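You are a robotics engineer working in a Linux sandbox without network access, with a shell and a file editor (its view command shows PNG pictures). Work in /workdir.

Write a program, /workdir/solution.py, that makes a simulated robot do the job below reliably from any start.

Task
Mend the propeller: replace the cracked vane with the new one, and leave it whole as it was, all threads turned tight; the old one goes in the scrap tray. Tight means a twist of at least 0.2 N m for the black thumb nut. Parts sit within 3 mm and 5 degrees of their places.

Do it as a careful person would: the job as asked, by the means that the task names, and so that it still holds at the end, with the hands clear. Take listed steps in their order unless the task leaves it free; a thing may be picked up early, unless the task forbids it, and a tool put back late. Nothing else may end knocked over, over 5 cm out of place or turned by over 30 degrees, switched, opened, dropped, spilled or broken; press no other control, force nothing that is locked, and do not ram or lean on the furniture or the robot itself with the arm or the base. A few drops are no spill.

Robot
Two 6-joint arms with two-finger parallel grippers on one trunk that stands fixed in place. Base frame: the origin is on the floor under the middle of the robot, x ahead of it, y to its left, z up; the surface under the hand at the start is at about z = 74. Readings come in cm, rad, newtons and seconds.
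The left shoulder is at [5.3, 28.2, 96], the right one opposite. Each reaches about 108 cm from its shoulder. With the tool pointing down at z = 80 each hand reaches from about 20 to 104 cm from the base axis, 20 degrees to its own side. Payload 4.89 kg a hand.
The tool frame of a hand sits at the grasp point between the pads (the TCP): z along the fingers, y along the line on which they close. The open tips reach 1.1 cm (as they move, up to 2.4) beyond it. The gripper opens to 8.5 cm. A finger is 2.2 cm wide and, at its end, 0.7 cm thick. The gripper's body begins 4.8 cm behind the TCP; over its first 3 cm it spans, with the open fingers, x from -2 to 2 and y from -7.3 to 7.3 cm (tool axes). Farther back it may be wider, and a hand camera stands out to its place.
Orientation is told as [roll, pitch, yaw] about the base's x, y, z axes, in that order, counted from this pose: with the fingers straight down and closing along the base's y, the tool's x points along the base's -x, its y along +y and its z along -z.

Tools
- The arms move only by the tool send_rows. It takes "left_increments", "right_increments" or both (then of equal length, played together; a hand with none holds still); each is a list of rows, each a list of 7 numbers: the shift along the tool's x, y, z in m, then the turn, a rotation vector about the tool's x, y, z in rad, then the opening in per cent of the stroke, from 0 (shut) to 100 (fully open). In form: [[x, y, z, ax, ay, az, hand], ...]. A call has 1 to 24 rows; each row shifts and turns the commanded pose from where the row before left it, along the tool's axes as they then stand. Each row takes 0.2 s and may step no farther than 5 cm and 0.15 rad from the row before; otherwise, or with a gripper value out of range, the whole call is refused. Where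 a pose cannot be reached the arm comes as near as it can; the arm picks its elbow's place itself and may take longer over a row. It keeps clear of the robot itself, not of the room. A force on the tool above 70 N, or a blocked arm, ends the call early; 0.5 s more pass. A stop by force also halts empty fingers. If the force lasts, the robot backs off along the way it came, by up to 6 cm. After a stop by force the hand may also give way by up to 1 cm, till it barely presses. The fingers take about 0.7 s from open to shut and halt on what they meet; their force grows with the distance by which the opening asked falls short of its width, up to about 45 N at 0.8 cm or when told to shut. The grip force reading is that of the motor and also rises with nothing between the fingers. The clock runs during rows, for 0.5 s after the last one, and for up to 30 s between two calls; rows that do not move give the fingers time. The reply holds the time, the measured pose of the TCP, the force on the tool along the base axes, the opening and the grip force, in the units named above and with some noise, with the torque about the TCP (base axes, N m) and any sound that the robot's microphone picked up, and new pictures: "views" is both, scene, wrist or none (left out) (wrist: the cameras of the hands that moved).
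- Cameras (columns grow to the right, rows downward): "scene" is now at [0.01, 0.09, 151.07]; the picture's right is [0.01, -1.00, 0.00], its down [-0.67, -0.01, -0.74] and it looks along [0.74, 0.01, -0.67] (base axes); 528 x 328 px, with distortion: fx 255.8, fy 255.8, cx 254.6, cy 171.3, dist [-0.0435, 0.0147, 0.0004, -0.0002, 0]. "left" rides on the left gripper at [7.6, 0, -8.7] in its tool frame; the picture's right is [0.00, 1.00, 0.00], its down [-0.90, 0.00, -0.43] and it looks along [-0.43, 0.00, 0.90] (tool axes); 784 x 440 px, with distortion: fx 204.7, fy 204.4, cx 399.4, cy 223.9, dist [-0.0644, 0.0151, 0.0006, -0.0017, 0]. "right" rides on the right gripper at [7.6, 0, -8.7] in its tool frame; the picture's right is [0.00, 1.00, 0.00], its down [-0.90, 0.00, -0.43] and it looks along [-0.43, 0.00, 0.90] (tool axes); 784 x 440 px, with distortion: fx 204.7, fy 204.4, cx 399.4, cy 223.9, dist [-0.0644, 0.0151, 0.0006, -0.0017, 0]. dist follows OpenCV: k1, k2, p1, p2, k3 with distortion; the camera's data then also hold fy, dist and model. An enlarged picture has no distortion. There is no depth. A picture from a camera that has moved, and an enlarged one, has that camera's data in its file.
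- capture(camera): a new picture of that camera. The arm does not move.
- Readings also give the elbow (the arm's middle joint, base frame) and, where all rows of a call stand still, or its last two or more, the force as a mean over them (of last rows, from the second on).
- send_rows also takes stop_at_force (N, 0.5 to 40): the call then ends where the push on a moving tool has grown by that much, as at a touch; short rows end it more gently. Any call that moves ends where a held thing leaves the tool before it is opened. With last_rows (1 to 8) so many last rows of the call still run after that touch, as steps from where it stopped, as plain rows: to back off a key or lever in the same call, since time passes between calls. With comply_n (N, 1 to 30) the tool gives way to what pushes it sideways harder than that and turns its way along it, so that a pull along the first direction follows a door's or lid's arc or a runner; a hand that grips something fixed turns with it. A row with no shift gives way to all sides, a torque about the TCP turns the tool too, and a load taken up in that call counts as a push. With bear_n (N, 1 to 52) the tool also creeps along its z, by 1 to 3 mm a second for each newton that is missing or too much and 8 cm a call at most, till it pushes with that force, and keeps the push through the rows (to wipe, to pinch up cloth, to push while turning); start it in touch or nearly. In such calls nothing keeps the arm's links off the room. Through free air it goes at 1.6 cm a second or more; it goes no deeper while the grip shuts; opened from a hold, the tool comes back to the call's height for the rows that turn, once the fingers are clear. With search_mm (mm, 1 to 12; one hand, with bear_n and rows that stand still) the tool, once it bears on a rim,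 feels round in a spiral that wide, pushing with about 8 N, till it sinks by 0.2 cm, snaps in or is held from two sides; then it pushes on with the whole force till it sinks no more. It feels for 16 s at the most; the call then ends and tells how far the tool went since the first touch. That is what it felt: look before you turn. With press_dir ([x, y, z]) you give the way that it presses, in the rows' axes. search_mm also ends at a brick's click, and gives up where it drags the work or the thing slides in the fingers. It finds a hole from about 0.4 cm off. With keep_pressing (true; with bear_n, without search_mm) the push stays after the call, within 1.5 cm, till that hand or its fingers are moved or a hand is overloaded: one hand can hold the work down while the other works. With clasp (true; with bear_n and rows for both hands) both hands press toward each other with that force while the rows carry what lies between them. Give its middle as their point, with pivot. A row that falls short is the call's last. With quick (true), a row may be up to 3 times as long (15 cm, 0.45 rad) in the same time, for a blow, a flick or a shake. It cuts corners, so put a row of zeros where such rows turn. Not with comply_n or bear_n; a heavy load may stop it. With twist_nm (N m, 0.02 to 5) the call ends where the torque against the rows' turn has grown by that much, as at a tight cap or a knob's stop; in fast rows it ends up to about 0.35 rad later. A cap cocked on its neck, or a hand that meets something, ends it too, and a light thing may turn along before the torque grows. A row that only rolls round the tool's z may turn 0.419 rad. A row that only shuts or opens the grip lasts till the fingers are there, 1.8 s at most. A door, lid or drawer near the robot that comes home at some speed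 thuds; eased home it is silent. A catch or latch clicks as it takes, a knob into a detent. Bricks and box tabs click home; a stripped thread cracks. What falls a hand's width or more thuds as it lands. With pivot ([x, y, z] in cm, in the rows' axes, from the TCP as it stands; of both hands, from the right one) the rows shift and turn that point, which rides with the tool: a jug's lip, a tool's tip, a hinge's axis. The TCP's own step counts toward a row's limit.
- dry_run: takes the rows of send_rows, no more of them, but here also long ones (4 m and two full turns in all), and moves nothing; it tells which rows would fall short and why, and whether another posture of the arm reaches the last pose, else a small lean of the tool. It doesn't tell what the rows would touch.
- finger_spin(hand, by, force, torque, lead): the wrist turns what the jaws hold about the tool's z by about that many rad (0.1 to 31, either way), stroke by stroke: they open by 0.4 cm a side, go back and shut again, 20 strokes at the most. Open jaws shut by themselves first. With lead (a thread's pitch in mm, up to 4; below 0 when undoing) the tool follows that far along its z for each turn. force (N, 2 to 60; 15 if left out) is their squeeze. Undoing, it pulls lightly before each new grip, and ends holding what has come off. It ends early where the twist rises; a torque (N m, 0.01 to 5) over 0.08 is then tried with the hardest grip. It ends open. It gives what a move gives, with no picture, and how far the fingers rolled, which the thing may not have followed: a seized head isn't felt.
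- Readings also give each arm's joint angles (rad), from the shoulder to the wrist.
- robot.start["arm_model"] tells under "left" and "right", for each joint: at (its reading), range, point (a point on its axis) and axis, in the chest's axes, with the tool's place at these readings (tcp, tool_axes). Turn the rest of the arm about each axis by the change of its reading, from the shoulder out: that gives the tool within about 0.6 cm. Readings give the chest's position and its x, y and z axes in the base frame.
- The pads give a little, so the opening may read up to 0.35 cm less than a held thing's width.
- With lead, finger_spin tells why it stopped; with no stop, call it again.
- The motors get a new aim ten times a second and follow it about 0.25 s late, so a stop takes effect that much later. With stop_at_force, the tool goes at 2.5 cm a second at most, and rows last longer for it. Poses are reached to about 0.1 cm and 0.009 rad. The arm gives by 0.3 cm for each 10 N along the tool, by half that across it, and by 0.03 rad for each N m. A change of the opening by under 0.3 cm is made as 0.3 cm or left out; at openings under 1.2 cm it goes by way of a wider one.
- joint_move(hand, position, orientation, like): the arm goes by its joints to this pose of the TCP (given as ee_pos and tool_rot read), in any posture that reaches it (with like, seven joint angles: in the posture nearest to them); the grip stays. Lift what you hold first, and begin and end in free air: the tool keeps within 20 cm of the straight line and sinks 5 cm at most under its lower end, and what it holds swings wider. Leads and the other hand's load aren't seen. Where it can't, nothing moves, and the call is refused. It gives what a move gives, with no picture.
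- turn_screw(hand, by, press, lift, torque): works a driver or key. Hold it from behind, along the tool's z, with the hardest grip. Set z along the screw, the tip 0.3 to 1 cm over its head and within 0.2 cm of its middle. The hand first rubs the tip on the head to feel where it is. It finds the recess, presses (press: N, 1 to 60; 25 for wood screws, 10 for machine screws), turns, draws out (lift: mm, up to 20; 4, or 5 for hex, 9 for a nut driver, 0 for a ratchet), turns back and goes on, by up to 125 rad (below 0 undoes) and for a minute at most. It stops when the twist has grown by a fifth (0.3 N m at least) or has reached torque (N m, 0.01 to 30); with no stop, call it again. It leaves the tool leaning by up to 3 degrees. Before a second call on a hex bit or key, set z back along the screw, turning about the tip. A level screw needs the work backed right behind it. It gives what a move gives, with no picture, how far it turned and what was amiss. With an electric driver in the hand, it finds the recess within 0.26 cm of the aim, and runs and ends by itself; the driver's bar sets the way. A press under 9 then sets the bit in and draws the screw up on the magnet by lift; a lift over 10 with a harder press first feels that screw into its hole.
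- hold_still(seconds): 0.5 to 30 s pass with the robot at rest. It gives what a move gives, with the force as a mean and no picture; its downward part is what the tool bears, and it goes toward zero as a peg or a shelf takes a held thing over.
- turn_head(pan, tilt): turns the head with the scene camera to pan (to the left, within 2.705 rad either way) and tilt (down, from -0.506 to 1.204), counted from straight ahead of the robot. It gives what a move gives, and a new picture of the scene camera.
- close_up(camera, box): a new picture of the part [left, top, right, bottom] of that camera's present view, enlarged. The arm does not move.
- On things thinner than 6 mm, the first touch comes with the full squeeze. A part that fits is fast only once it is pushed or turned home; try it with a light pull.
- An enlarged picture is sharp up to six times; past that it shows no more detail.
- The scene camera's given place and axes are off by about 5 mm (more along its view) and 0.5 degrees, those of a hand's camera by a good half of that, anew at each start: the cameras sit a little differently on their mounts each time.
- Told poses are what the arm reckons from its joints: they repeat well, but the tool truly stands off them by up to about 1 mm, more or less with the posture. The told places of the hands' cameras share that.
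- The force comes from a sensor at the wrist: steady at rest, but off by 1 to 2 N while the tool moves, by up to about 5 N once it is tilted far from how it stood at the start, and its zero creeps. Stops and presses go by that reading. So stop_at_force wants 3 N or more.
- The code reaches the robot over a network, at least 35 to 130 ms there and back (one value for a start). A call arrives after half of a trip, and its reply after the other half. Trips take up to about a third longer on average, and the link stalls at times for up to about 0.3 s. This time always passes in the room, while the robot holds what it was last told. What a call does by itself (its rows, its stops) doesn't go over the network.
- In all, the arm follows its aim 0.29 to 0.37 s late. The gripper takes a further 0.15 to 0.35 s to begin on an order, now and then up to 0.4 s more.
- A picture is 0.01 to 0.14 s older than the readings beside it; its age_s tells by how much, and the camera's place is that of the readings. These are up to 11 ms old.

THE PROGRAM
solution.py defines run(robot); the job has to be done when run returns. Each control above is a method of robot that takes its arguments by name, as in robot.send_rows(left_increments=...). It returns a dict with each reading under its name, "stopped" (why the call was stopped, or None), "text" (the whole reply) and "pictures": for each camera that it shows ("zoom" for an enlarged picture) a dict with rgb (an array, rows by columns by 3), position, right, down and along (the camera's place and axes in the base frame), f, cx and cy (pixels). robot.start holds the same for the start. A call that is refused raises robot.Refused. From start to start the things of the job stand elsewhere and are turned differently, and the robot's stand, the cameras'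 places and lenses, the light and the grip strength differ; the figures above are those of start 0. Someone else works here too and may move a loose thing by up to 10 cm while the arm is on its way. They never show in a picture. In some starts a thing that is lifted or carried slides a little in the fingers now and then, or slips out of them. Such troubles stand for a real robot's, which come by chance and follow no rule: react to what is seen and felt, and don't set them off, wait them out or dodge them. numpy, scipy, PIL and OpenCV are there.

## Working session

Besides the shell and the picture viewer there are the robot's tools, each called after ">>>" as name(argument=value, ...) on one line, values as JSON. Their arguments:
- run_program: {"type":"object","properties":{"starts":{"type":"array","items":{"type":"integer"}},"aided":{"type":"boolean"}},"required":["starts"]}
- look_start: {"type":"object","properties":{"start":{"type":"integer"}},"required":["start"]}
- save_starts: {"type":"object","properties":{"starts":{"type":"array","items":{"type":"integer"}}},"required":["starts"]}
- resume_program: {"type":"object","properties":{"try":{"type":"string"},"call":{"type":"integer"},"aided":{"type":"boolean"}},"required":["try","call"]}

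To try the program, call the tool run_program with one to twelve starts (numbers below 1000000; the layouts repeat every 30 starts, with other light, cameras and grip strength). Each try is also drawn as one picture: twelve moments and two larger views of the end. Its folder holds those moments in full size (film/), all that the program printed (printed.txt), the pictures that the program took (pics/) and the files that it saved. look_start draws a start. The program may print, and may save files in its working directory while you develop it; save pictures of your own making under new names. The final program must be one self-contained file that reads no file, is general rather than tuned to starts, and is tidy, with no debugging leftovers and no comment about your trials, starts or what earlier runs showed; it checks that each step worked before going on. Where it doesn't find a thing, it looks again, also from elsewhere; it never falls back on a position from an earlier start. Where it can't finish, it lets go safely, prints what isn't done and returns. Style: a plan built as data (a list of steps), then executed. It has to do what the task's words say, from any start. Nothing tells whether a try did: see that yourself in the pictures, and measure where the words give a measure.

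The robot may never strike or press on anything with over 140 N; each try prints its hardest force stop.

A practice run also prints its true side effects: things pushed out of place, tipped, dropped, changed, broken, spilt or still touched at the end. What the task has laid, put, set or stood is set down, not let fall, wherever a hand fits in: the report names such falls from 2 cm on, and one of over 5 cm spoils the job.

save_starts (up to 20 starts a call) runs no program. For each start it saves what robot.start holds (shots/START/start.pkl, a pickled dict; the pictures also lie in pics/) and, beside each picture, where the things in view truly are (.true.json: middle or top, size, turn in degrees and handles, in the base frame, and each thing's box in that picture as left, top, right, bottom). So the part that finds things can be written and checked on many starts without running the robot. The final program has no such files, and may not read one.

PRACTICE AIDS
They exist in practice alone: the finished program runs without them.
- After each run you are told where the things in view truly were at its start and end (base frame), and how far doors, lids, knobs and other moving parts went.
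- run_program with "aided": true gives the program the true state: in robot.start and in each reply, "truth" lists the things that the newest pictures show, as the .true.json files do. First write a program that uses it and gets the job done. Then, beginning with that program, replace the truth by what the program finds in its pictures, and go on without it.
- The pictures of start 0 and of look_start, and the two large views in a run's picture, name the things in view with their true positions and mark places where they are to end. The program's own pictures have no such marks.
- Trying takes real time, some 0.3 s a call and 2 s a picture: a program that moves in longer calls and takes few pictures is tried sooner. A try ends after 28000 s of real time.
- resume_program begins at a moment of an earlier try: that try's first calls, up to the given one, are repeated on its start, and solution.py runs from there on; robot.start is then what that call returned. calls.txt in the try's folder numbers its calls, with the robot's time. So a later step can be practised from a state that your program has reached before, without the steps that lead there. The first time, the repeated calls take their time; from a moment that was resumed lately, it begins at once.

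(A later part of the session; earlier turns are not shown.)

```bash
cd /workdir; cat src/a_base.py src/c_arm.py
```

```text
"""Mend the propeller: swap its cracked vane for the new one and screw it together again.

Lengths are in cm and angles in rad.  A pose is a 4 x 4 matrix in the base frame.
"""
import functools
import itertools
import math
from collections import namedtuple

import cv2
import numpy as np
from scipy.ndimage import distance_transform_edt, gaussian_filter1d
from scipy.optimize import least_squares
from scipy.spatial import ConvexHull, Delaunay, QhullError, cKDTree
from scipy.spatial.transform import Rotation

# ------------------------------------------------------------------ dimensions

BENCH = 74.0
HUB_RADIUS, HUB_TOP = 5.18, 2.2
STUD_CIRCLE, STUD_TOP, STUD_WIDTH = 3.8, 4.6, 0.66
ROOT_CIRCLE, ROOT_FLOOR, ROOT_HEIGHT, NECK_WIDTH = 2.6, 0.7, 1.6, 1.0
PROPELLER_RADIUS = 15.2
PLATE_SEAT, PLATE_THICK, BOSS_TOP, BOSS_WIDTH = 2.3, 0.55, 1.86, 2.98
NUT_SEAT, NUT_HEIGHT, NUT_WIDTH, NUT_FOOT = 2.89, 2.24, 2.44, 1.62
THREAD_PITCH, THREAD_LENGTH = 0.1, 0.63
TRAY_LENGTH, TRAY_WIDTH, TRAY_RIM, TRAY_FLOOR, TRAY_LIP = 19.0, 13.0, 3.5, 0.4, 0.5
FULL_GAP = 8.53
LEAN_LIMITS, SIDE_LIMIT = (-0.55, 0.87), 0.6
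SIXTH = math.pi / 3
UP = np.array([0.0, 0.0, 1.0])


class Trouble(Exception):
    """A step could not be done."""


class Lost(Trouble):
    """The held thing has left the fingers, or was never caught."""


# -------------------------------------------------------------------- geometry

def turned(vector):
    return Rotation.from_rotvec(vector).as_matrix()


def pose(x=0.0, y=0.0, z=0.0, yaw=0.0, pitch=0.0, roll=0.0):
    result = np.eye(4)
    result[:3, :3] = Rotation.from_euler("xyz", [roll, pitch, yaw]).as_matrix()
    result[:3, 3] = x, y, z
    return result


def twist(six):
    """The pose made of a shift and a rotation vector."""
    result = np.eye(4)
    result[:3, :3] = turned(six[3:])
    result[:3, 3] = six[:3]
    return result


def untwist(frame):
    return np.r_[frame[:3, 3], Rotation.from_matrix(frame[:3, :3]).as_rotvec()]


def inverse(frame):
    return np.linalg.inv(frame)


def apply(frame, points):
    return np.asarray(points, float) @ frame[:3, :3].T + frame[:3, 3]


def place(frame):
    return frame[:3, 3].copy()


def heading(frame):
    return math.atan2(frame[1, 0], frame[0, 0])


def tilt(frame):
    return math.acos(np.clip(frame[2, 2], -1, 1))


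def raised(frame, height):
    return pose(z=height) @ frame


def at_height(frame, z):
    return raised(frame, z - frame[2, 3])


def wrap(angle):
    return (angle + math.pi) % (2 * math.pi) - math.pi


def bearing(start, end):
    return math.atan2(end[1] - start[1], end[0] - start[0])


def apart(a, b):
    """Distance in the plan view."""
    return math.hypot(a[0] - b[0], a[1] - b[1])


FINGERS_DOWN = np.diag([-1.0, 1.0, -1.0, 1.0])


def tool(point, yaw, lean=0.0):
    """A tool pose.  The camera lies behind the fingers as seen along yaw; lean tips the wrist forward."""
    return pose(*point, yaw=yaw, pitch=lean) @ FINGERS_DOWN


def tool_yaw(frame):
    return math.atan2(-frame[0, 1], frame[1, 1])


def levelled(held):
    """The tool's attitude that brings a held thing as near to upright as a hand may lean over the bench."""
    up = (FINGERS_DOWN @ held)[:3, 2]
    lean = np.clip(math.atan2(-up[0], up[2]), *LEAN_LIMITS)
    side = np.clip(math.asin(np.clip(up[1], -1, 1)), -SIDE_LIMIT, SIDE_LIMIT)
    return pose(roll=side) @ pose(pitch=lean) @ FINGERS_DOWN


def finger_length(gap):
    return float(np.interp(gap, [0, 1.2, 2.4, 4, 7, FULL_GAP], [2.44, 2.48, 2.44, 2.28, 1.63, 1.16]))


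# ---------------------------------------------------------------------- shapes

# A part is a convex body.  Its ink names the picture channel in which its outline shows;
# it is hidden by the parts of its own layer and above.
Part = namedtuple("Part", "points ink layer")


def ring(radius, z, count=40):
    angles = np.linspace(0, 2 * math.pi, count, endpoint=False)
    return np.c_[radius * np.cos(angles), radius * np.sin(angles), np.full(count, z)]


def box(xs, ys, zs):
    return np.array([[x, y, z] for x in xs for y in ys for z in zs], float)


def grown(points, margin):
    outward = points - points.mean(0)
    return points + margin * outward / np.linalg.norm(outward, axis=1, keepdims=True)


def cylinder(radius, bottom, top):
    return np.r_[ring(radius, bottom), ring(radius, top)]


def surface(bodies, spacing):
    """Points spread over the faces of convex bodies."""
    points = []
    for body in bodies:
        for a, b, c in body[ConvexHull(body, qhull_options="QJ").simplices]:
            count = math.ceil(1.5 * max(map(np.linalg.norm, (b - a, c - a, c - b))) / spacing)
            i, j = np.triu_indices(count + 1)
            points.append(a + np.outer(i / count, b - a) + np.outer(1 - j / count, c - a))
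    points = np.concatenate(points)
    return points[np.unique(np.round(points / spacing), axis=0, return_index=True)[1]]


def half_spaces(body):
    return np.unique(ConvexHull(body, qhull_options="QJ").equations.round(3), axis=0)


def outside(points, faces):
    """About how far the points lie outside a convex body, given as half spaces; negative inside it."""
    return (points @ faces[:, :3].T + faces[:, 3]).max(-1)


def buried(points, solids):
    """Whether much of a body, given as points along the last axis but one, would lie inside the solids."""
    core = 0.6 * points + 0.4 * points.mean(-2, keepdims=True)
    return np.any([outside(core, faces) < 0 for faces in solids], 0).mean(-1) > 0.2


def moved(parts, frame):
    return [part._replace(points=apply(frame, part.points)) for part in parts]


def blade_point(along, across):
    """A point of the blade's upper face; along runs from 0 to 1 and across from -1 to 1."""
    u = 3.82 + along * (8.0 + 0.65 * (1 - across ** 2))
    return [u, across * (1.8 + 1.09 * along), 0.9 + 0.05 * along + 1.07 * across]


def vane_parts(sunk=0.0):
    """The origin is under the back of the root and x runs to the tip; sunk is the root's hidden depth."""
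    top, half = ROOT_HEIGHT, NECK_WIDTH / 2
    root = [[u, side * width, z] for u, width in ((0, 1.0), (2.0, half)) for side in (-1, 1) for z in (sunk, top)]
    face = np.array([blade_point(a, b) for a in (0, 1) for b in np.linspace(-1, 1, 7)])
    return [Part(np.array(root), "yellow", 2),
            Part(box((1.8, 2.9), (-half, half), (sunk, top)), "yellow", 2),
            Part(box((2.8, 4.14), (-half, half), (0, top)), "yellow", 2),
            Part(np.r_[face, face - 0.18 * UP], "blade", 1)]


def plate_parts(holes):
    """The origin is under the middle and x runs to the first hole."""
    parts = [Part(ring(HUB_RADIUS, PLATE_THICK - 0.1), "grey", 3),
             Part(cylinder(1.5, PLATE_THICK, BOSS_TOP), None, 4),
             Part(ring(0.695, BOSS_TOP), "black", 5)]
    if holes:
        parts += [Part(apply(stud_pose(k), ring(0.345, PLATE_THICK, 16)), "hole", 4) for k in range(3)]
    return parts


def nut_parts():
    head = np.r_[ring(1.23, 1.33), ring(1.23, NUT_HEIGHT - 0.07), ring(1.16, NUT_HEIGHT)]
    return [Part(head, "black", 6), Part(cylinder(NUT_FOOT / 2, 0, 1.4), "black", 6),
            Part(ring(0.33, NUT_HEIGHT, 16), "bore", 7)]


def tray_parts():
    return [Part(box((-0.5, 0.5), (-0.5, 0.5), (0, 1)) * [TRAY_LENGTH, TRAY_WIDTH, TRAY_RIM], "red", 0)]


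SAGGING = pose(x=2.4, z=0.78) @ pose(pitch=0.058, roll=-0.055) @ pose(x=-2.4, z=-0.75)
LYING = pose(z=0.6, pitch=0.105, roll=-0.37)
PINCH_LEAN = 0.4


def pinch(vane, above=0.0):
    """The tool pose that takes a vane by the top of its neck, the camera straight over the root."""
    return vane @ tool([3.35, 0, 1.0 + above], 0, PINCH_LEAN) @ pose(x=1.1, z=-2.47)


def slot_pose(k, loose=False):
    """Where vane k sits in the hub, whose x runs along the vane that is to be changed; a loose vane sags."""
    return pose(yaw=k * SIXTH) @ pose(x=ROOT_CIRCLE, z=ROOT_FLOOR) @ (SAGGING if loose else np.eye(4))


def stud_pose(k, z=0.0):
    return pose(yaw=2 * k * SIXTH) @ pose(x=STUD_CIRCLE, z=z)


def hand_bodies(gap):
    """Convex bodies that cover a gripper, in its tool frame."""
    tip, half = finger_length(gap), gap / 2
    bodies = [box((-2.3, 2.3), (-4.2, 4.2), (-7.5, -4.9))]
    for side in (-1, 1):
        inner = side * (half - 0.04)
        bodies += [box((-1.14, 1.14), (inner, side * (half + 0.8)), (tip + 0.04, tip - 4)),
                   box((-0.9, 0.9), (inner, side * (half + 1.4)), (tip - 0.6, tip - 5)),
                   np.r_[box((-2, 2), (inner, side * (half + 3.0)), (tip - 3.9,)),
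                         box((-2, 2), (side * 0.5, side * 7.6), (-6.5,))]]
    return bodies


@functools.lru_cache
def hand_solids(gap):
    return [(body, half_spaces(body)) for body in hand_bodies(gap)]


def clearance(frame, gap, obstacles):
    """The least room between a gripper at this pose and the bench or the obstacles' points."""
    local = apply(inverse(frame), obstacles[np.linalg.norm(obstacles - place(frame), axis=1) < 11])
    room = 1.0
    for body, faces in hand_solids(gap):
        room = min(room, outside(local, faces).min(initial=1.0), apply(frame, body)[:, 2].min() - BENCH)
    return room


# ------------------------------------------------------------------------ arms

ROW_SHIFT, ROW_TURN, ROW_ROLL, CALL_ROWS = 4.8, 0.145, 0.415, 24
STILL = np.zeros(6)
JOINTS = [0, 1, 3, 4, 5, 6]
ELBOW_BEND = 0.28


class Body:
    """The robot, its newest readings and its two arms."""

    def __init__(self, robot):
        self.robot = robot
        self.readings = dict(robot.start)
        self.left, self.right = Arm(self, "left"), Arm(self, "right")

    def call(self, control, **arguments):
        try:
            reply = getattr(self.robot, control)(**arguments)
        except self.robot.Refused as refusal:
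            raise Trouble(f"{control} was refused: {refusal}") from refusal
        self.readings.update(reply)
        return reply

    def screens(self, cargo=True):
        """The bodies that may stand in a camera's way."""
        arms = (self.left, self.right)
        bodies = [apply(arm.pose, body) for arm in arms for body in hand_bodies(arm.gap)]
        return bodies + [apply(arm.cargo_pose, grown(part.points, 0.25))
                         for arm in arms if cargo and arm.cargo for part in arm.cargo.parts()]

    def other(self, arm):
        return self.left if arm is self.right else self.right


class Arm:
    def __init__(self, body, side):
        self.body, self.side = body, side
        start = body.robot.start
        model = start["arm_model"][side]
        chest = np.eye(4)
        chest[:3] = np.column_stack([*start["chest axes"], start["chest position"]])
        self.rest_angles = np.array(model["at"])[JOINTS]
        self.limits = np.array(model["range"])[JOINTS]
        self.axes = np.array(model["axis"])[JOINTS] @ chest[:3, :3].T
        self.pivots = apply(chest, np.array(model["point"])[JOINTS])
        self.shoulder = self.pivots[0]
        self.rest = self.pose
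        self.lens = View(start["pictures"][side])
        self.mount = inverse(self.rest) @ self.lens.told
        self.correction, self.asked_gap = None, FULL_GAP
        self.cargo = self.held = None       # the thing in the fingers, and its pose in the tool frame

    def reading(self, name):
        return np.array(self.body.readings[f"{self.side}_{name}"], float)

    @property
    def pose(self):
        return pose(*self.reading("ee_pos"), *self.reading("tool_rot")[::-1]) @ FINGERS_DOWN

    @property
    def gap(self):
        return float(self.reading("finger_gap"))

    @property
    def yaw(self):
        return tool_yaw(self.pose)

    def azimuth(self, point):
        """The tool's yaw over this point with the last joint in the middle of its range."""
        sideways = (self.pivots[-1] - self.shoulder) @ self.axes[1]
        return bearing(self.shoulder, point) - math.asin(sideways / max(apart(self.shoulder, point), 20.0))

    def upright(self, point, z, turn=0.0):
        """The fingers-down pose over the point, turned from the middle of the last joint's range."""
        return tool([point[0], point[1], z], self.azimuth(point) + turn)

    # .................................................................... reach

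    def forward(self, angles):
        chain, columns = np.eye(4), []
        for axis, pivot, change in zip(self.axes, self.pivots, angles - self.rest_angles):
            columns.append((chain[:3, :3] @ axis, apply(chain, pivot)))
            joint = np.eye(4)
            joint[:3, :3] = cv2.Rodrigues(axis * change)[0]
            joint[:3, 3] = pivot - joint[:3, :3] @ pivot
            chain = chain @ joint
        tip = chain @ self.rest
        axes, pivots = map(np.array, zip(*columns))
        return tip, np.c_[np.cross(axes, tip[:3, 3] - pivots) / 30, axes].T

    def solve(self, target):
        """Joint angles for the pose in the arm's usual posture, and what is left of the way there."""
        angles = self.rest_angles.copy()
        swing = self.azimuth(place(target)) - self.azimuth(place(self.rest))
        angles[0] += swing * self.axes[0][2]
        angles[5] += wrap(tool_yaw(target) - tool_yaw(self.rest) - swing) * self.axes[5][2]
        for _ in range(40):
            tip, jacobian = self.forward(angles)
            miss = np.r_[(target[:3, 3] - tip[:3, 3]) / 30, cv2.Rodrigues(target[:3, :3] @ tip[:3, :3].T)[0][:, 0]]
            if np.linalg.norm(miss) < 1e-3:
                break
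            step = np.linalg.solve(jacobian.T @ jacobian + 1e-3 * np.eye(6), jacobian.T @ miss)
            angles += step * min(1.0, 0.4 / abs(step).max())
            angles[2] = max(angles[2], 0.1)
        angles[5] = wrap(angles[5])
        return angles, float(np.linalg.norm(miss))

    def stretches_to(self, target):
        angles, miss = self.solve(target)
        return miss < 2e-3 and angles[2] > ELBOW_BEND

    def reaches(self, *targets, spare=0.05):
        """Whether the arm gets to all these poses with room left in every joint."""
        def within_limits(angles):
            return np.all((angles > self.limits[:, 0] + spare) & (angles < self.limits[:, 1] - spare))

        return all(apart(self.shoulder, place(target) - 24 * target[:3, 2]) < 96 and self.stretches_to(target)
                   and within_limits(self.solve(target)[0]) for target in targets)

    def can_pinch(self, vane):
        return self.reaches(pinch(vane), pinch(vane, 4.5), spare=0.07)

    def drawn_in(self, frame):
        """The pose, shifted toward the shoulder as far as it has to be to lie within reach."""
        inward = bearing(place(frame), self.shoulder)
        shifted = (pose(pull * math.cos(inward), pull * math.sin(inward)) @ frame for pull in np.arange(0, 25, 0.5))
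        return next(filter(self.stretches_to, shifted), frame)

    # ................................................................... moving

    def send(self, rows, **options):
        """Play rows of [shift in cm, turn] at the opening last asked; tell why they stopped, if they did."""
        opening = 100 * min(self.asked_gap, FULL_GAP) / FULL_GAP
        rows = [[*map(float, np.array(row[:3]) / 100), *map(float, row[3:]), opening] for row in rows]
        stopped = None
        for first in range(0, len(rows), CALL_ROWS):
            reply = self.body.call("send_rows", **{f"{self.side}_increments": rows[first:first + CALL_ROWS]},
                                   **options)
            stopped = reply["stopped"]
            if stopped:
                break
        if self.cargo:
            if stopped and "left the tool" in stopped:
                self.body.call("hold_still", seconds=1.0)
            if self.gap < 0.6 * self.cargo.width:
                thing, self.cargo = self.cargo, None
                thing.dropped(self.pose @ self.held)
                raise Lost(f"the {thing.name} slipped out of the fingers")
        return stopped

    def leg(self, start, end, step, wrist):
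        """Poses along a straight line, turning the way that the last joint allows."""
        first, last = tool_yaw(start), tool_yaw(end)
        turn = wrap(last - first)
        angles = self.solve(end)[0]
        joint_turn = (angles[0] - wrist[0]) * self.axes[0][2] + (angles[5] - wrist[1]) * self.axes[5][2]
        turn += 2 * math.pi * round((joint_turn - turn) / (2 * math.pi))
        lean = turned(-first * UP) @ start[:3, :3]
        change = Rotation.from_matrix(lean.T @ turned(-last * UP) @ end[:3, :3]).as_rotvec()
        shift, swing = place(end) - place(start), abs(turn) + np.linalg.norm(change)
        count = max(1, math.ceil(max(np.linalg.norm(shift) / step, swing / min(ROW_TURN, 0.2 * step))))
        poses = []
        for share in np.arange(1, count) / count:
            between = pose(*(place(start) + share * shift))
            between[:3, :3] = turned((first + share * turn) * UP) @ lean @ turned(share * change)
            poses.append(self.drawn_in(between) if swing > 0.3 else between)
        return poses + [end], angles[[0, 5]]

    def path(self, targets, step):
        poses, wrist = [self.pose], self.reading("joint angles")[[0, 6]]
        for target in targets:
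            leg, wrist = self.leg(poses[-1], target, step, wrist)
            poses += leg
        return poses

    def follow(self, poses, **options):
        """Go through the poses, the first of which is the present one."""
        rows = []
        for before, after in zip(poses, poses[1:]):
            row = untwist(inverse(before) @ after)
            count = max(1, math.ceil(np.linalg.norm(row[:3]) / ROW_SHIFT))
            rows += [np.r_[row[:3] / count, 0, 0, 0]] * (count - 1) + [np.r_[row[:3] / count, row[3:]]]
        return self.send(rows if options else rows + [STILL], **options)

    def miss(self, target):
        return float(np.linalg.norm(place(target) - place(self.pose)))

    def move(self, *targets, step=4.0, gap=None):
        """Go through free air."""
        if gap is not None:
            self.asked_gap = gap
        self.travel(self.path(targets, step))

    def travel(self, poses):
        stopped = self.follow(poses)
        if stopped and "left the tool" not in stopped:
            raise Trouble(f"the {self.side} arm was {stopped}")
        if 0.4 < self.miss(poses[-1]) < 3.0:
            self.follow(self.path(poses[-1:], 1.0))
        if self.miss(poses[-1]) > 1.0:
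            raise Trouble(f"the {self.side} arm did not get to {np.round(place(poses[-1]))}")

    def settle(self, target, within, tries=5):
        """Close in on the pose, as far as the plan view goes."""
        for _ in range(tries):
            if apart(place(target), place(self.pose)) < within and self.miss(target) < within + 0.12:
                return
            self.follow(self.path([target], 1.0))

    def feel(self, target, force=4.0, step=0.1):
        """Go slowly until something is touched; tell whether it was."""
        return bool(self.follow(self.path([target], step), stop_at_force=force))

    def wiggle_down(self, z):
        """Bear down lightly and sway from side to side until the tool is below z; tell whether it is."""
        for sway in (0.12, 0.22, 0.22, 0.12):
            if self.pose[2, 3] > z:
                steps = np.diff(sway * np.sin(np.linspace(0, 4 * math.pi, 17)))
                self.send([[0, step, 0, 0, 0, 0] for step in steps], bear_n=4, press_dir=(-self.pose[2, :3]).tolist())
        return self.pose[2, 3] <= z

    def lift(self, z, step=1.5):
        if self.pose[2, 3] < z:
            self.move(at_height(self.pose, z), step=step)

    def roll(self, angle, gap, rise=0.0, pace=ROW_ROLL, **options):
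        """Set the fingers, then turn the upright tool about itself; positive is clockwise from above."""
        wait = [] if gap == self.asked_gap else [STILL]
        self.asked_gap = gap
        count = max(1, math.ceil(abs(angle) / pace))
        return self.send(wait + [[0, 0, -rise / count, 0, 0, angle / count]] * count, **options)

    def room_to_roll(self, direction):
        """How far the last joint can still go, clockwise (1) or the other way (-1)."""
        return self.limits[5, 1] - 0.1 + direction * self.axes[5][2] * self.reading("joint angles")[6]

    def open(self, gap):
        self.asked_gap, self.cargo = gap, None
        self.send([STILL] * 2)

    def grip(self, width, slack=0.25):
        self.asked_gap = 0.0
        self.send([STILL] * 2)
        if self.reading("finger_force") < 15 or self.gap > width + slack:
            self.body.call("hold_still", seconds=0.7)
        if abs(self.gap - width) > slack:
            raise Lost(f"the fingers shut to {self.gap:.1f} cm instead of {width:.1f}")

    def take(self, thing):
        """Note that the fingers now hold the thing, which lies where it was last seen."""
        self.cargo, self.held, thing.astray = thing, inverse(self.pose) @ thing.pose, True

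    def carrying(self, frame):
        """The tool pose that puts the held thing at this pose."""
        return frame @ inverse(self.held)

    @property
    def cargo_pose(self):
        return self.pose @ self.held

    def load(self):
        """The downward pull on the tool at rest, N."""
        self.body.call("hold_still", seconds=0.6)
        return -float(self.reading("mean force")[2])

    # .................................................................. looking

    def view(self):
        picture = self.body.call("capture", camera=self.side)["pictures"][self.side]
        return View(picture, self.correction, self.body.screens())

    def look(self, point, radius, at_cargo=False):
        """An enlarged picture of what lies within radius of the point."""
        camera = self.pose @ self.mount
        height, width = self.lens.clear.shape
        depth = max(apply(inverse(camera), point)[2], 1.0)
        half = np.clip(self.lens.focal[0] * radius / depth, height / 12, height / 2) * np.array([width / height, 1])
        middle = np.clip(self.lens.project(point, camera), half, [width, height] - half)
        corners = [int(round(value)) for value in (*(middle - half), *(middle + half))]
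        picture = self.body.call("close_up", camera=self.side, box=corners)["pictures"]["zoom"]
        return View(picture, self.correction, self.body.screens(cargo=not at_cargo))
```

```bash
cd /workdir; sed -n 1,520p src/e_job.py
```

```text
# ------------------------------------------------------------------------- job

HOVER = BENCH + 9.2             # the fingertips clear everything on the propeller
OVER_STUDS = BENCH + STUD_TOP + 0.35
NUT_GRIP = NUT_HEIGHT + 1.62    # from the nut's foot up to the tool, the fingertips staying above the boss
NUT_GAP, BOSS_GAP, NECK_GAP, BLADE_GAP, FINGER_PLAY = 3.4, 3.9, 1.8, 7.0, 0.8
STROKE = 5.8
STROKE_RISE = THREAD_PITCH * STROKE / (2 * math.pi)
STEADY_LEAN = -0.56
NUTS = range(3)
TIGHT, LEAST_TIGHT = 0.33, 0.25     # N m, both well over the 0.2 that is asked


def bench_map(views):
    return Plan(views, (80, 0), (35, 75), BENCH, 2.0)


class Job:
    def __init__(self, robot):
        self.body = Body(robot)
        self.arms = (self.body.right, self.body.left)
        self.propeller, self.tray = Propeller(), Tray()
        self.new_vane, self.old_vane = Vane("new vane"), Vane("cracked vane")
        self.plate, self.loose_nuts = Plate(), []
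        self.worker = self.helper = self.home = self.holder = self.bench = self.steadied = None
        self.scrapped = self.upset = False
        self.rounds, self.vain_holds = 0, []

    # .................................................................. finding

    def spot(self, thing, views, near, distance, ground="green or blue"):
        """Look for the thing on a map made of the views; tell whether it is there."""
        if thing is not self.propeller and thing.pose is not None:
            for view in views:
                view.screen([grown(points, 0.5) for points, colour in self.surroundings(thing)
                             if colour not in ("red", "blue")])
        plan = Plan(views, near, np.minimum(distance + 17, (40, 80)), BENCH + thing.middle[2] * 0.8, thing.map_scale)
        allowed = plan.within(near, distance) & (plan.within(self.arms[0].shoulder, 108)
                                                 | plan.within(self.arms[1].shoulder, 108))
        if thing is self.new_vane and thing.socketed and self.propeller.pose is not None:
            plan.hide(plan.within(self.propeller.centre, PROPELLER_RADIUS + 1.5))
        score, frame = plan.match(thing.patches(), thing.yaws, allowed, ground, thing.fringe)
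        if score > 0.4:
            thing.spotted(frame)
        return score > 0.4

    def overview(self, arm, point, side=0.0):
        """A pose from which the camera looks down on the point and all around it."""
        outward = bearing(arm.shoulder, point)
        distance = min(apart(arm.shoulder, point) - 5, 88)
        where = apply(pose(*arm.shoulder[:2], BENCH + 22, outward), [distance, side, 0])
        return tool(where, outward, -0.3)

    def search(self, arm, thing):
        """Find a thing that is not where it was, from here and then from elsewhere."""
        near = thing.centre
        if self.spot(thing, [arm.view()], near, 14):
            return
        for side, distance in ((0, 16), (-12, 25), (12, 35)):
            arm.lift(HOVER)
            arm.move(self.overview(arm, near, side))
            if self.spot(thing, [arm.view()], near, distance):
                return
        raise Trouble(f"the {thing.name} is nowhere to be seen")

    def sight(self, arm, thing):
        """Measure the thing from where the arm stands; tell whether it was about where expected."""
        frame = thing.refine(arm.look(thing.centre, thing.radius))
        if frame is not None:
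            thing.pose = frame
        return frame is not None

    def approach(self, arm, thing, hover, gap=None):
        """Go to hover() and measure the thing from there, following it if it has been moved."""
        first = thing.pose
        self.make_way(arm)
        arm.asked_gap = gap or arm.asked_gap
        for _ in range(5):
            self.carry(arm, hover())
            if not self.sight(arm, thing):
                self.search(arm, thing)
            elif arm.miss(hover()) < 1.5:
                if thing is self.propeller:
                    self.review_home(first)
                return
        raise Trouble(f"the {thing.name} could not be measured")

    def review_home(self, expected):
        """The propeller belongs where someone else has put it, but not where a mishap has left it."""
        if not self.upset and apart(place(expected), place(self.propeller.pose)) > 2.5:
            self.home = self.propeller.pose @ inverse(expected) @ self.home
        self.upset = False

    def survey(self):
        start = self.body.robot.start["pictures"]
        views = [View(start[arm.side], screens=self.body.screens()) for arm in self.arms]
        missing = [self.propeller, self.tray, self.new_vane]
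        for ahead, aside in ((80, 20), (88, 38), (72, 15)):
            for arm in self.arms:
                arm.move(tool([ahead, math.copysign(aside, arm.shoulder[1]), BENCH + 27], 0, -0.1))
            views += [arm.view() for arm in self.arms]
            missing = [thing for thing in missing if not self.spot(thing, views, (85, 0), 65)]
            if not missing:
                break
            views = views[-2:]
        if missing:
            raise Trouble("not found: " + ", ".join(thing.name for thing in missing))
        for thing in (self.tray, self.new_vane):
            frame = thing.refine(max(views, key=lambda view: view.sharpness(thing.centre)))
            thing.pose = thing.pose if frame is None else frame
        self.holder = pose(*place(self.new_vane.pose)[:2], BENCH, heading(self.new_vane.pose))
        self.bench = bench = bench_map(views)
        bench.colour["open"] = (closed(bench.colour["green"], 3) | bench.within(self.new_vane.centre, 11)
                                | bench.within(self.propeller.centre, PROPELLER_RADIUS + 4))
        self.worker = min(self.arms, key=lambda arm: apart(arm.shoulder, self.propeller.centre))
        self.helper = self.body.other(self.worker)

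    def retire(self, arm):
        """Take an empty hand up and out of the other's way."""
        side = math.copysign(1, arm.shoulder[1])
        aside = arm.upright([56, side * max(52.0, side * self.propeller.centre[1] + 38)], BENCH + 24)
        if arm.miss(aside) > 5:
            arm.lift(HOVER + 3)
            arm.move(aside)

    def make_way(self, arm):
        if self.steadied is None:
            self.retire(self.body.other(arm))

    def crack_shares(self, arm):
        shares = [None] * 6
        for side in (0, -10, 10):
            if None in shares:
                arm.move(self.overview(arm, self.propeller.centre, side))
            for k in range(6):
                if shares[k] is None:
                    vane = self.propeller.pose @ slot_pose(k)
                    shares[k] = crack_share(arm.look(apply(vane, [8, 0, 1]), 6), vane)
        if None in shares:
            raise Trouble("not every blade could be seen")
        return np.array(shares)

    def study_propeller(self):
        """Tell which way the nuts stand and which vane is cracked."""
        arm, propeller = self.worker, self.propeller
        self.make_way(arm)
        arm.move(self.overview(arm, propeller.centre))
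        view, trials = arm.look(propeller.centre, 11), []
        for propeller.first_stud in (SIXTH / 2, -SIXTH / 2):
            result = fit([view], propeller.parts(), propeller.pose, LEVEL, (1.2, 0.6, 0.3))
            trials.append((result.share, propeller.first_stud, result.pose))
        share, propeller.first_stud, frame = max(trials, key=lambda trial: trial[0])
        if share < 0.6:
            self.search(arm, propeller)
            raise Trouble("the propeller does not look as expected")
        propeller.pose = frame
        shares = self.crack_shares(arm)
        cracked = int(shares.argmax())
        if shares[cracked] < max(0.004, 3 * np.sort(shares)[-2]):
            raise Trouble("no single vane stands out as cracked")
        propeller.pose = self.home = frame @ pose(yaw=cracked * SIXTH)
        propeller.first_stud -= cracked * SIXTH

    def calibrate(self, role):
        """Learn how a hand's camera truly sits by viewing the propeller from several sides."""
        arm, propeller = getattr(self, role), self.propeller

        def vantage(turn, higher=0.0):
            short = max(0.0, apart(arm.shoulder, propeller.centre) - 88)
            point = apply(pose(*propeller.centre, bearing(propeller.centre, arm.shoulder)), [short, 0, 0])
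            return arm.upright(point, HOVER + higher + 0.3 * short, turn)

        self.approach(arm, propeller, lambda: vantage(-1.7), FULL_GAP)
        views = []
        for turn, higher in ((-1.7, 0), (0, 4), (1.7, 0)):
            arm.move(vantage(turn, higher))
            views.append(arm.look(propeller.centre, propeller.radius))
        reaches = (1.8, 1.2, 0.7, 0.35, 0.18, 0.1)
        result = fit(views, propeller.parts(), propeller.pose, LEVEL, reaches, calibrate=True)
        if result.share < 0.6:
            raise Trouble(f"the views of the {arm.side} camera do not agree")
        arm.correction, propeller.pose = result.correction, result.pose

    # ................................................................. carrying

    def room_on_bench(self, arm):
        """A layer of the bench's map that tells how far each place is from anything but what the arm holds."""
        plan, now = self.bench, bench_map([arm.view()])
        others = [(self.propeller.centre, PROPELLER_RADIUS + 1)]
        others += [(apply(thing.pose, middle), radius - 1.0) for thing in self.loose_things()
                   if thing is not arm.cargo for middle, radius in thing.claims()]
        bare = plan.depth(closed(plan.colour["green"] & (now.colour["green"] | ~now.seen), 3))
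        return np.min([bare, self.tray.distance(plan.points)] + [plan.distance(at) - size for at, size in others], 0)

    def free_spots(self, arm, room):
        """Places for what the arm holds; first those that are roomy, near, far from the edge and have a clear way."""
        plan, radius, start = self.bench, arm.cargo.footprint, place(at_height(arm.pose, BENCH))
        inland, reach = plan.depth(closed(plan.colour["green"], 71)), plan.distance(arm.shoulder)
        way = start + np.linspace(0.3, 1, 12)[:, None, None, None] * (plan.points - start)
        beside = np.minimum(self.tray.distance(way), np.linalg.norm(way - apply(self.holder, [5, 0, 0]), axis=-1) - 6)
        cost = plan.distance(start) + 6 * np.maximum(0, radius + 2.5 - room) + 3 * np.maximum(0, 13 - inland)
        cost += np.maximum(0, reach - 84) + 15 * self.near_helper(plan.points) + 20 * (beside.min(0) < 0.3 * radius)
        cost[(room < min(size for _, size in arm.cargo.claims())) | (reach > 98)] = np.inf
        while np.isfinite(cost.min()):
            spot = plan.points[np.unravel_index(cost.argmin(), cost.shape)].copy()
            cost[plan.within(spot, 2)] = np.inf
            yield spot

    def headroom(self, points):
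        """How far the points have to rise to clear whatever may stand under them."""
        shadow = cv2.convexHull(points[:, :2].astype(np.float32))
        tops = [top for at, radius, top in self.propeller.peaks()
                if cv2.pointPolygonTest(shadow, (float(at[0]), float(at[1])), True) > -radius - 1.0]
        return max([BENCH + TRAY_RIM] + tops) + 0.35 - points[:, 2].min()

    def carry(self, arm, goal):
        """Take the hand to the goal; what it holds is kept as low as the things in between allow."""
        if arm.cargo is None or apart(place(arm.pose), place(goal)) + 6 * abs(wrap(tool_yaw(goal) - arm.yaw)) < 1.5:
            arm.move(goal, step=1.5 if arm.cargo else 4.0)
            return
        points = np.r_[apply(arm.held, arm.cargo.points()), hand_bodies(arm.gap)[1], hand_bodies(arm.gap)[4]]
        arm.lift(arm.pose[2, 3] + self.headroom(apply(arm.pose, points)), step=0.4)
        poses = arm.path([goal], 1.5)
        heights = np.array([frame[2, 3] + self.headroom(apply(frame, points)) for frame in poses])
        heights[[0, -1]] = np.maximum(heights[[0, -1]], [poses[0][2, 3], goal[2, 3]])
        index = np.arange(len(poses))
        heights = np.max(heights - 0.7 * np.maximum(abs(index[:, None] - index) - 1, 0), axis=1)
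        arm.travel(poses[:1] + [at_height(frame, z) for frame, z in zip(poses, heights)])
        if arm.miss(goal) > 0.2:
            arm.move(goal, step=1.0)

    def set_down(self, arm, frame):
        """Lower what is held until it rests at about this pose, and let go."""
        thing, target = arm.cargo, arm.carrying(frame)
        self.carry(arm, raised(target, 0.8))
        if not arm.feel(raised(target, -0.8)):
            raise Trouble(f"nothing was felt under the {thing.name}")
        thing.dropped(arm.cargo_pose)
        arm.open(arm.gap + 1.5)
        arm.lift(HOVER)

    def taker(self, thing):
        """The arm that has to bring the thing to its place."""
        if isinstance(thing, Vane):
            goal = self.tray.centre if thing is self.old_vane else place(self.holder)
            return min(self.arms, key=lambda arm: apart(arm.shoulder, goal))
        return self.worker

    def within_reach(self, thing, frame):
        """Whether the thing's taker gets at it if it lies flat under this pose."""
        arm, flat = self.taker(thing), pose(*place(frame)[:2], BENCH, heading(frame))
        hold = pinch(flat @ LYING) if isinstance(thing, Vane) else arm.upright(place(flat), BENCH + 4)
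        return arm.reaches(hold, raised(hold, 10), spare=0.3)

    def park(self, arm):
        """Set what is held down on a free part of the bench, as nearly upright as the hand allows."""
        thing, taker, room = arm.cargo, self.taker(arm.cargo), self.room_on_bench(arm)
        for spot in self.free_spots(arm, room):
            if not taker.reaches(taker.upright(spot, HOVER + 8)):
                continue
            swing = arm.azimuth(spot) - arm.azimuth(place(arm.pose))
            for turn in sorted(wrap(ROUND), key=abs):
                frame = pose(yaw=arm.yaw + swing + turn) @ levelled(arm.held) @ arm.held
                points = apply(frame, thing.points())
                frame = pose(*(spot - [*(points.min(0) + points.max(0))[:2] / 2, points[:, 2].min()])) @ frame
                hold = arm.carrying(frame)
                if (all(self.bench.at(room, apply(frame, middle)) > size - 0.3 for middle, size in thing.claims())
                        and arm.reaches(hold, raised(hold, 6), spare=0.15) and self.within_reach(thing, frame)):
                    if self.near_helper(spot):
                        self.unsteady()
                    return self.set_down(arm, frame)
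        raise Trouble("there is no free place on the bench")

    # ............................................................ things astray

    def loose_things(self):
        plate = [] if self.propeller.plate_on else [self.plate]
        old_vane = [] if self.old_vane.socketed else [self.old_vane]
        new_vane = [] if self.scrapped and 0 in self.propeller.vanes else [self.new_vane]
        return plate + old_vane + new_vane + self.loose_nuts

    def surroundings(self, thing):
        """Everything else on the bench, as (points of a convex body, colour)."""
        others = [self.propeller, self.tray] + [other for other in self.loose_things() if not other.astray]
        holder = apply(self.holder, box((-1.0, 2.4), (-3.0, 3.0), (0, 2.2)))
        return [body for other in others if other is not thing for body in other.bodies()] + [(holder, "blue")]

    def obstacles(self, thing):
        near = [points for points, _ in self.surroundings(thing) if apart(points.mean(0), thing.centre) < 26]
        return surface(near + [box((0, 1), (0, 1), (0, 1))], 0.25)

    def views_round(self, arm, point, radius):
        """Slanting views of a point from three sides, not the same ones each time."""
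        views, sweep = [], math.copysign((1.9, 1.6, 2.3)[self.rounds % 3], wrap(arm.yaw - arm.azimuth(point)))
        self.rounds += 1
        arm.lift(HOVER + 2)
        for turn in (sweep, 0, -sweep):
            frame = tool([point[0], point[1], BENCH + 2], arm.azimuth(point) + turn, -0.2) @ pose(z=-9)
            arm.move(arm.drawn_in(frame), gap=FULL_GAP)
            views.append(arm.look(point, radius))
        return views

    def make_out(self, arm, thing, radius, distance):
        """Look at the thing's last place from three sides; tell how much of its outline was found near there."""
        views = self.views_round(arm, thing.centre, radius)
        if apart(thing.centre, self.propeller.centre) < PROPELLER_RADIUS + radius:
            self.sight(arm, self.propeller)
        result = thing.find(views, self.surroundings(thing), self.bench, distance)
        if result is None:
            return 0.0
        thing.pose = result.pose
        return result.share

    def locate(self, arm, thing):
        """Measure where and how a thing lies that may have fallen, tipped or been moved; tell whether it is plain."""
        self.make_way(arm)
        if not self.make_out(arm, thing, 14, 12):
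            self.search(arm, thing)
        share = self.make_out(arm, thing, thing.radius + 1.5, 2.5)
        if not share:
            self.search(arm, thing)
            share = self.make_out(arm, thing, thing.radius + 1.5, 2.5)
        if not share:
            raise Trouble(f"how the {thing.name} lies could not be made out")
        return share > thing.plain_share

    def in_tray(self, vane):
        points = apply(vane.pose, vane.points())
        return self.tray.distance(points).max() < 0.5 and points[:, 2].max() < BENCH + TRAY_RIM + 1.5

    def lies_ready(self, thing):
        """Whether the thing lies flat, with room around it, where its taker gets at it."""
        outline = apply(thing.pose, surface([part.points for part in thing.parts()], 0.5))
        room = cKDTree(self.obstacles(thing)[:, :2]).query(outline[:, :2])[0].min()
        return thing.lies_flat() and room > thing.elbow_room and self.within_reach(thing, thing.pose)

    def best_grip(self, arm, thing, obstacles):
        """The (grip, room) with much room for the fingers that sets the thing most nearly upright."""
        options, obstacles = [], obstacles[np.linalg.norm(obstacles - thing.centre, axis=1) < thing.radius + 9]
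        for grip in thing.grips():
            hold, held = grip.hold, inverse(grip.square) @ thing.pose
            if np.allclose(levelled(inverse(hold))[2], hold[2] * [1, 1, 1, 0], atol=0.01):
                room = min(0.6, clearance(hold, grip.width + FINGER_PLAY, obstacles))
                cost = 3 * tilt(levelled(held) @ held) + tilt(hold @ FINGERS_DOWN) + grip.drawback - 3 * room
                cost += 0.1 * abs(wrap(tool_yaw(hold) - arm.yaw)) + 50 * max(0.0, thing.least_room - room) ** 0.5
                cost += 4 * sum(np.allclose(hold, tried, atol=0.4) for tried in self.vain_holds)
                options.append((cost, grip, room))
        for _, grip, room in sorted(options, key=lambda option: option[0]):
            if room > thing.least_room - 0.4 and arm.reaches(grip.hold, grip.hold @ pose(z=-4), raised(grip.hold, 8)):
                return grip, room
        return None, -math.inf

    def slip_out(self, arm):
        """Draw what is held by the shortest way out from under the blades that reach over it."""
        points = apply(arm.cargo_pose, arm.cargo.points())
        if points[:, 2].mean() < BENCH + 1.6:
            shadow, blades = Delaunay(points[:, :2]), surface([body for body, _ in self.propeller.bodies()], 0.4)
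            for pull, yaw in itertools.product(np.arange(0, 9, 0.5), ROUND):
                away = pose(yaw=yaw)[:3, 0]
                if np.all(shadow.find_simplex((blades - pull * away)[:, :2]) < 0):
                    if pull:
                        arm.move(pose(*(pull + 0.3) * away + 0.08 * UP) @ arm.pose, step=0.3)
                    return

    def try_weight(self, arm, empty, height):
        """Lift what is held; put it back and let go if more than its own weight comes with it."""
        thing, low = arm.cargo, arm.pose
        arm.move(raised(low, height), step=0.3)
        if arm.load() - empty > thing.heaviest:
            arm.feel(low, step=0.2)
            arm.open(arm.gap + 0.9)
            raise Trouble(f"the {thing.name} does not come free")

    def uncover(self, thing):
        """Slide the propeller a little way off a thing that lies against it or partly under it; tell whether it was."""
        propeller, options = self.propeller, []
        if apply(thing.pose, thing.points())[:, 2].min() > BENCH + 1.0:
            return False
        body = surface([points for points, _ in propeller.bodies()], 0.5)
        others = [thing, self.tray] + [other for other in self.loose_things() if not other.astray]
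        others = cKDTree(surface([points for other in others for points, _ in other.bodies()], 0.4))
        least = min(others.query(body)[0].min(), 0.4) - 0.15
        for length, yaw in itertools.product((0.0, 1.8, 2.6, 3.4), ROUND):
            shift = length * pose(yaw=yaw)[:3, 0]
            goal = propeller.centre + shift
            if length == 0 or (apart(goal, place(self.home)) < 4.5 and apart(goal, self.worker.shoulder) < 91
                               and min(others.query(body + share * shift)[0].min() for share in (0.3, 0.6, 1)) > least):
                room = np.hypot(*(body + shift - thing.centre)[:, :2].T).min()
                options.append((min(room, thing.footprint) - 0.15 * length, shift))
        shift = max(options, key=lambda option: option[0])[1]
        if shift.any():
            propeller.dragged = True
            self.drag(shift)
        return shift.any()

    def rescue(self, arm, thing):
        """Pick a thing up as it lies and park it."""
        obstacles = self.obstacles(thing)
        grip, room = self.best_grip(arm, thing, obstacles)
        if room < thing.least_room:
            arm, (grip, room) = max(((able, self.best_grip(able, thing, obstacles)) for able in self.arms),
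                                    key=lambda choice: choice[1][1])
        if room < thing.least_room and self.uncover(thing):
            return
        if grip is None:
            raise Trouble(f"the {thing.name} cannot be gripped where it lies")
        hold, width = grip.hold, grip.width
        self.vain_holds.append(hold)
        self.make_way(arm)
        arm.move(at_height(hold @ pose(z=-4), max(HOVER + 2, hold[2, 3] + 4)), gap=width + FINGER_PLAY)
        arm.move(hold @ pose(z=-4), hold @ pose(z=-2.2), step=1.0)
        arm.settle(hold @ pose(z=-2.2), 0.08)
        empty = arm.load()
        if arm.feel(hold, force=3.0) and arm.miss(hold) > 0.3:
            raise Trouble(f"the fingers met something on their way to the {thing.name}")
        arm.grip(width)
        thing.pose = hold @ inverse(grip.square) @ thing.pose
        arm.take(thing)
        self.upset = True
        self.slip_out(arm)
        self.try_weight(arm, empty, 0.6)
        self.vain_holds.clear()
        arm.move(raised(arm.pose, 1.5), step=0.3)
        self.park(arm)

    def gather(self):
        """See to it that everything astray lies ready to be picked up again."""
        for thing in self.loose_things():
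            for _ in range(6):
                if not thing.astray:
                    break
                self.unsteady()
                arm = self.taker(thing)
                if not arm.reaches(arm.upright(thing.centre, HOVER + 4)):
                    arm = min(self.arms, key=lambda able: apart(able.shoulder, thing.centre))
                plain = self.locate(arm, thing)
                if thing is self.old_vane and self.in_tray(thing):
                    self.scrapped, thing.astray = True, False
                elif not plain:
                    self.uncover(thing)
                elif self.lies_ready(thing):
                    thing.dropped(thing.pose)
                    thing.astray = False
                else:
                    self.rescue(arm, thing)
            if thing.astray:
                raise Trouble(f"the {thing.name} could not be laid ready")

    # ................................................................ steadying

    def radial_turn(self, k):
        """The turn of the working hand over stud k at which the fingers close along the plate's rim."""
        stud = self.propeller.stud_place(k)
        return wrap(2 * (bearing(self.propeller.centre, stud) - self.worker.azimuth(stud))) / 2

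    def drag(self, shift, turn=0.0):
        """Slide the propeller over the bench by the stud, or its nut, that goes ahead."""
        arm, propeller = self.worker, self.propeller
        self.unsteady()
        studs = [k for k in NUTS if arm.reaches(*(arm.upright(propeller.stud_place(k) + way, HOVER + 1.0)
                                                  for way in (0, shift)))]
        if not studs:
            raise Trouble("the propeller is out of reach")
        k = max(studs, key=lambda k: propeller.stud_place(k) @ shift)
        arm.lift(HOVER + 2)
        self.over_stud(k, self.radial_turn(k))
        rise = propeller.nut_rise.get(k)
        top = STUD_TOP if rise is None else NUT_SEAT + rise + NUT_HEIGHT
        hold = arm.upright(propeller.stud_place(k), BENCH + top + NUT_GRIP - NUT_HEIGHT, self.radial_turn(k))
        if arm.feel(hold, force=6, step=0.4):
            raise Trouble(f"a finger came down on something at stud {k + 1}")
        arm.grip(STUD_WIDTH if rise is None else NUT_WIDTH, slack=0.4)
        self.slide_hub(pose(*shift) @ propeller.pose @ pose(yaw=0.0 if rise is None else turn))
        arm.open(NUT_GAP)
        arm.lift(HOVER)
        self.over_stud(k, self.radial_turn(k))

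    def draw_nearer(self):
        """Slide the propeller toward the working arm if a nut lies at the end of its reach."""
        arm, propeller = self.worker, self.propeller
        for _ in range(4):
            studs = [propeller.stud_place(k) for k in NUTS]
            if all(arm.reaches(arm.upright(stud, HOVER + 1.0)) for stud in studs):
                return
            pull = max(apart(arm.shoulder, stud) for stud in studs) - 89.8
            shift = pull * pose(yaw=bearing(propeller.centre, arm.shoulder))[:3, 0]
            self.drag(shift)
            self.home = pose(*shift) @ self.home
        raise Trouble("the far nut stays out of reach")

    def bring_home(self):
        """Slide the propeller back if the work has shifted it."""
        for _ in range(4):
            shift = place(self.home) - place(self.propeller.pose)
            turn = wrap(heading(self.home) - heading(self.propeller.pose))
            if np.linalg.norm(shift) < 1.3 and (abs(turn) < 0.25 or len(self.propeller.nut_rise) < 3):
                return
            self.drag(shift, turn)
        raise Trouble("the propeller could not be slid back")

    def steady(self):
        """Put the helping hand's fingers astride a blade, so that the propeller cannot spin."""
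        arm, propeller = self.helper, self.propeller
        self.unsteady()
        choices = []
        for k in range(6):
            line = propeller.pose @ pose(yaw=k * SIXTH)
            height = finger_length(BLADE_GAP) * math.cos(STEADY_LEAN) - 1.1 * math.sin(STEADY_LEAN)
            hold = tool(apply(line, [13.3, 0, height]), heading(line) + math.pi, STEADY_LEAN)
            turn = wrap(heading(line) - bearing(propeller.centre, arm.shoulder))
            cost = abs(turn + math.copysign(0.2, arm.shoulder[1])) + 0.5 * (k == 0)
            under = apply(line, [[13.3, -4, 0], [13.3, 4, 0], [24, 0, 0], [27, 0, 0]])
            cost += 1.0 * (self.tray.distance(under).min() < 3.5)
            cost += 0.5 * any(apart(nut.centre, point) < 4 for nut in self.loose_nuts for point in under)
            if abs(turn) < 1.4 and arm.reaches(hold, raised(hold, 7)):
                choices.append((cost, line, hold))
        if not choices:
            raise Trouble("the helping hand reaches no blade")
```

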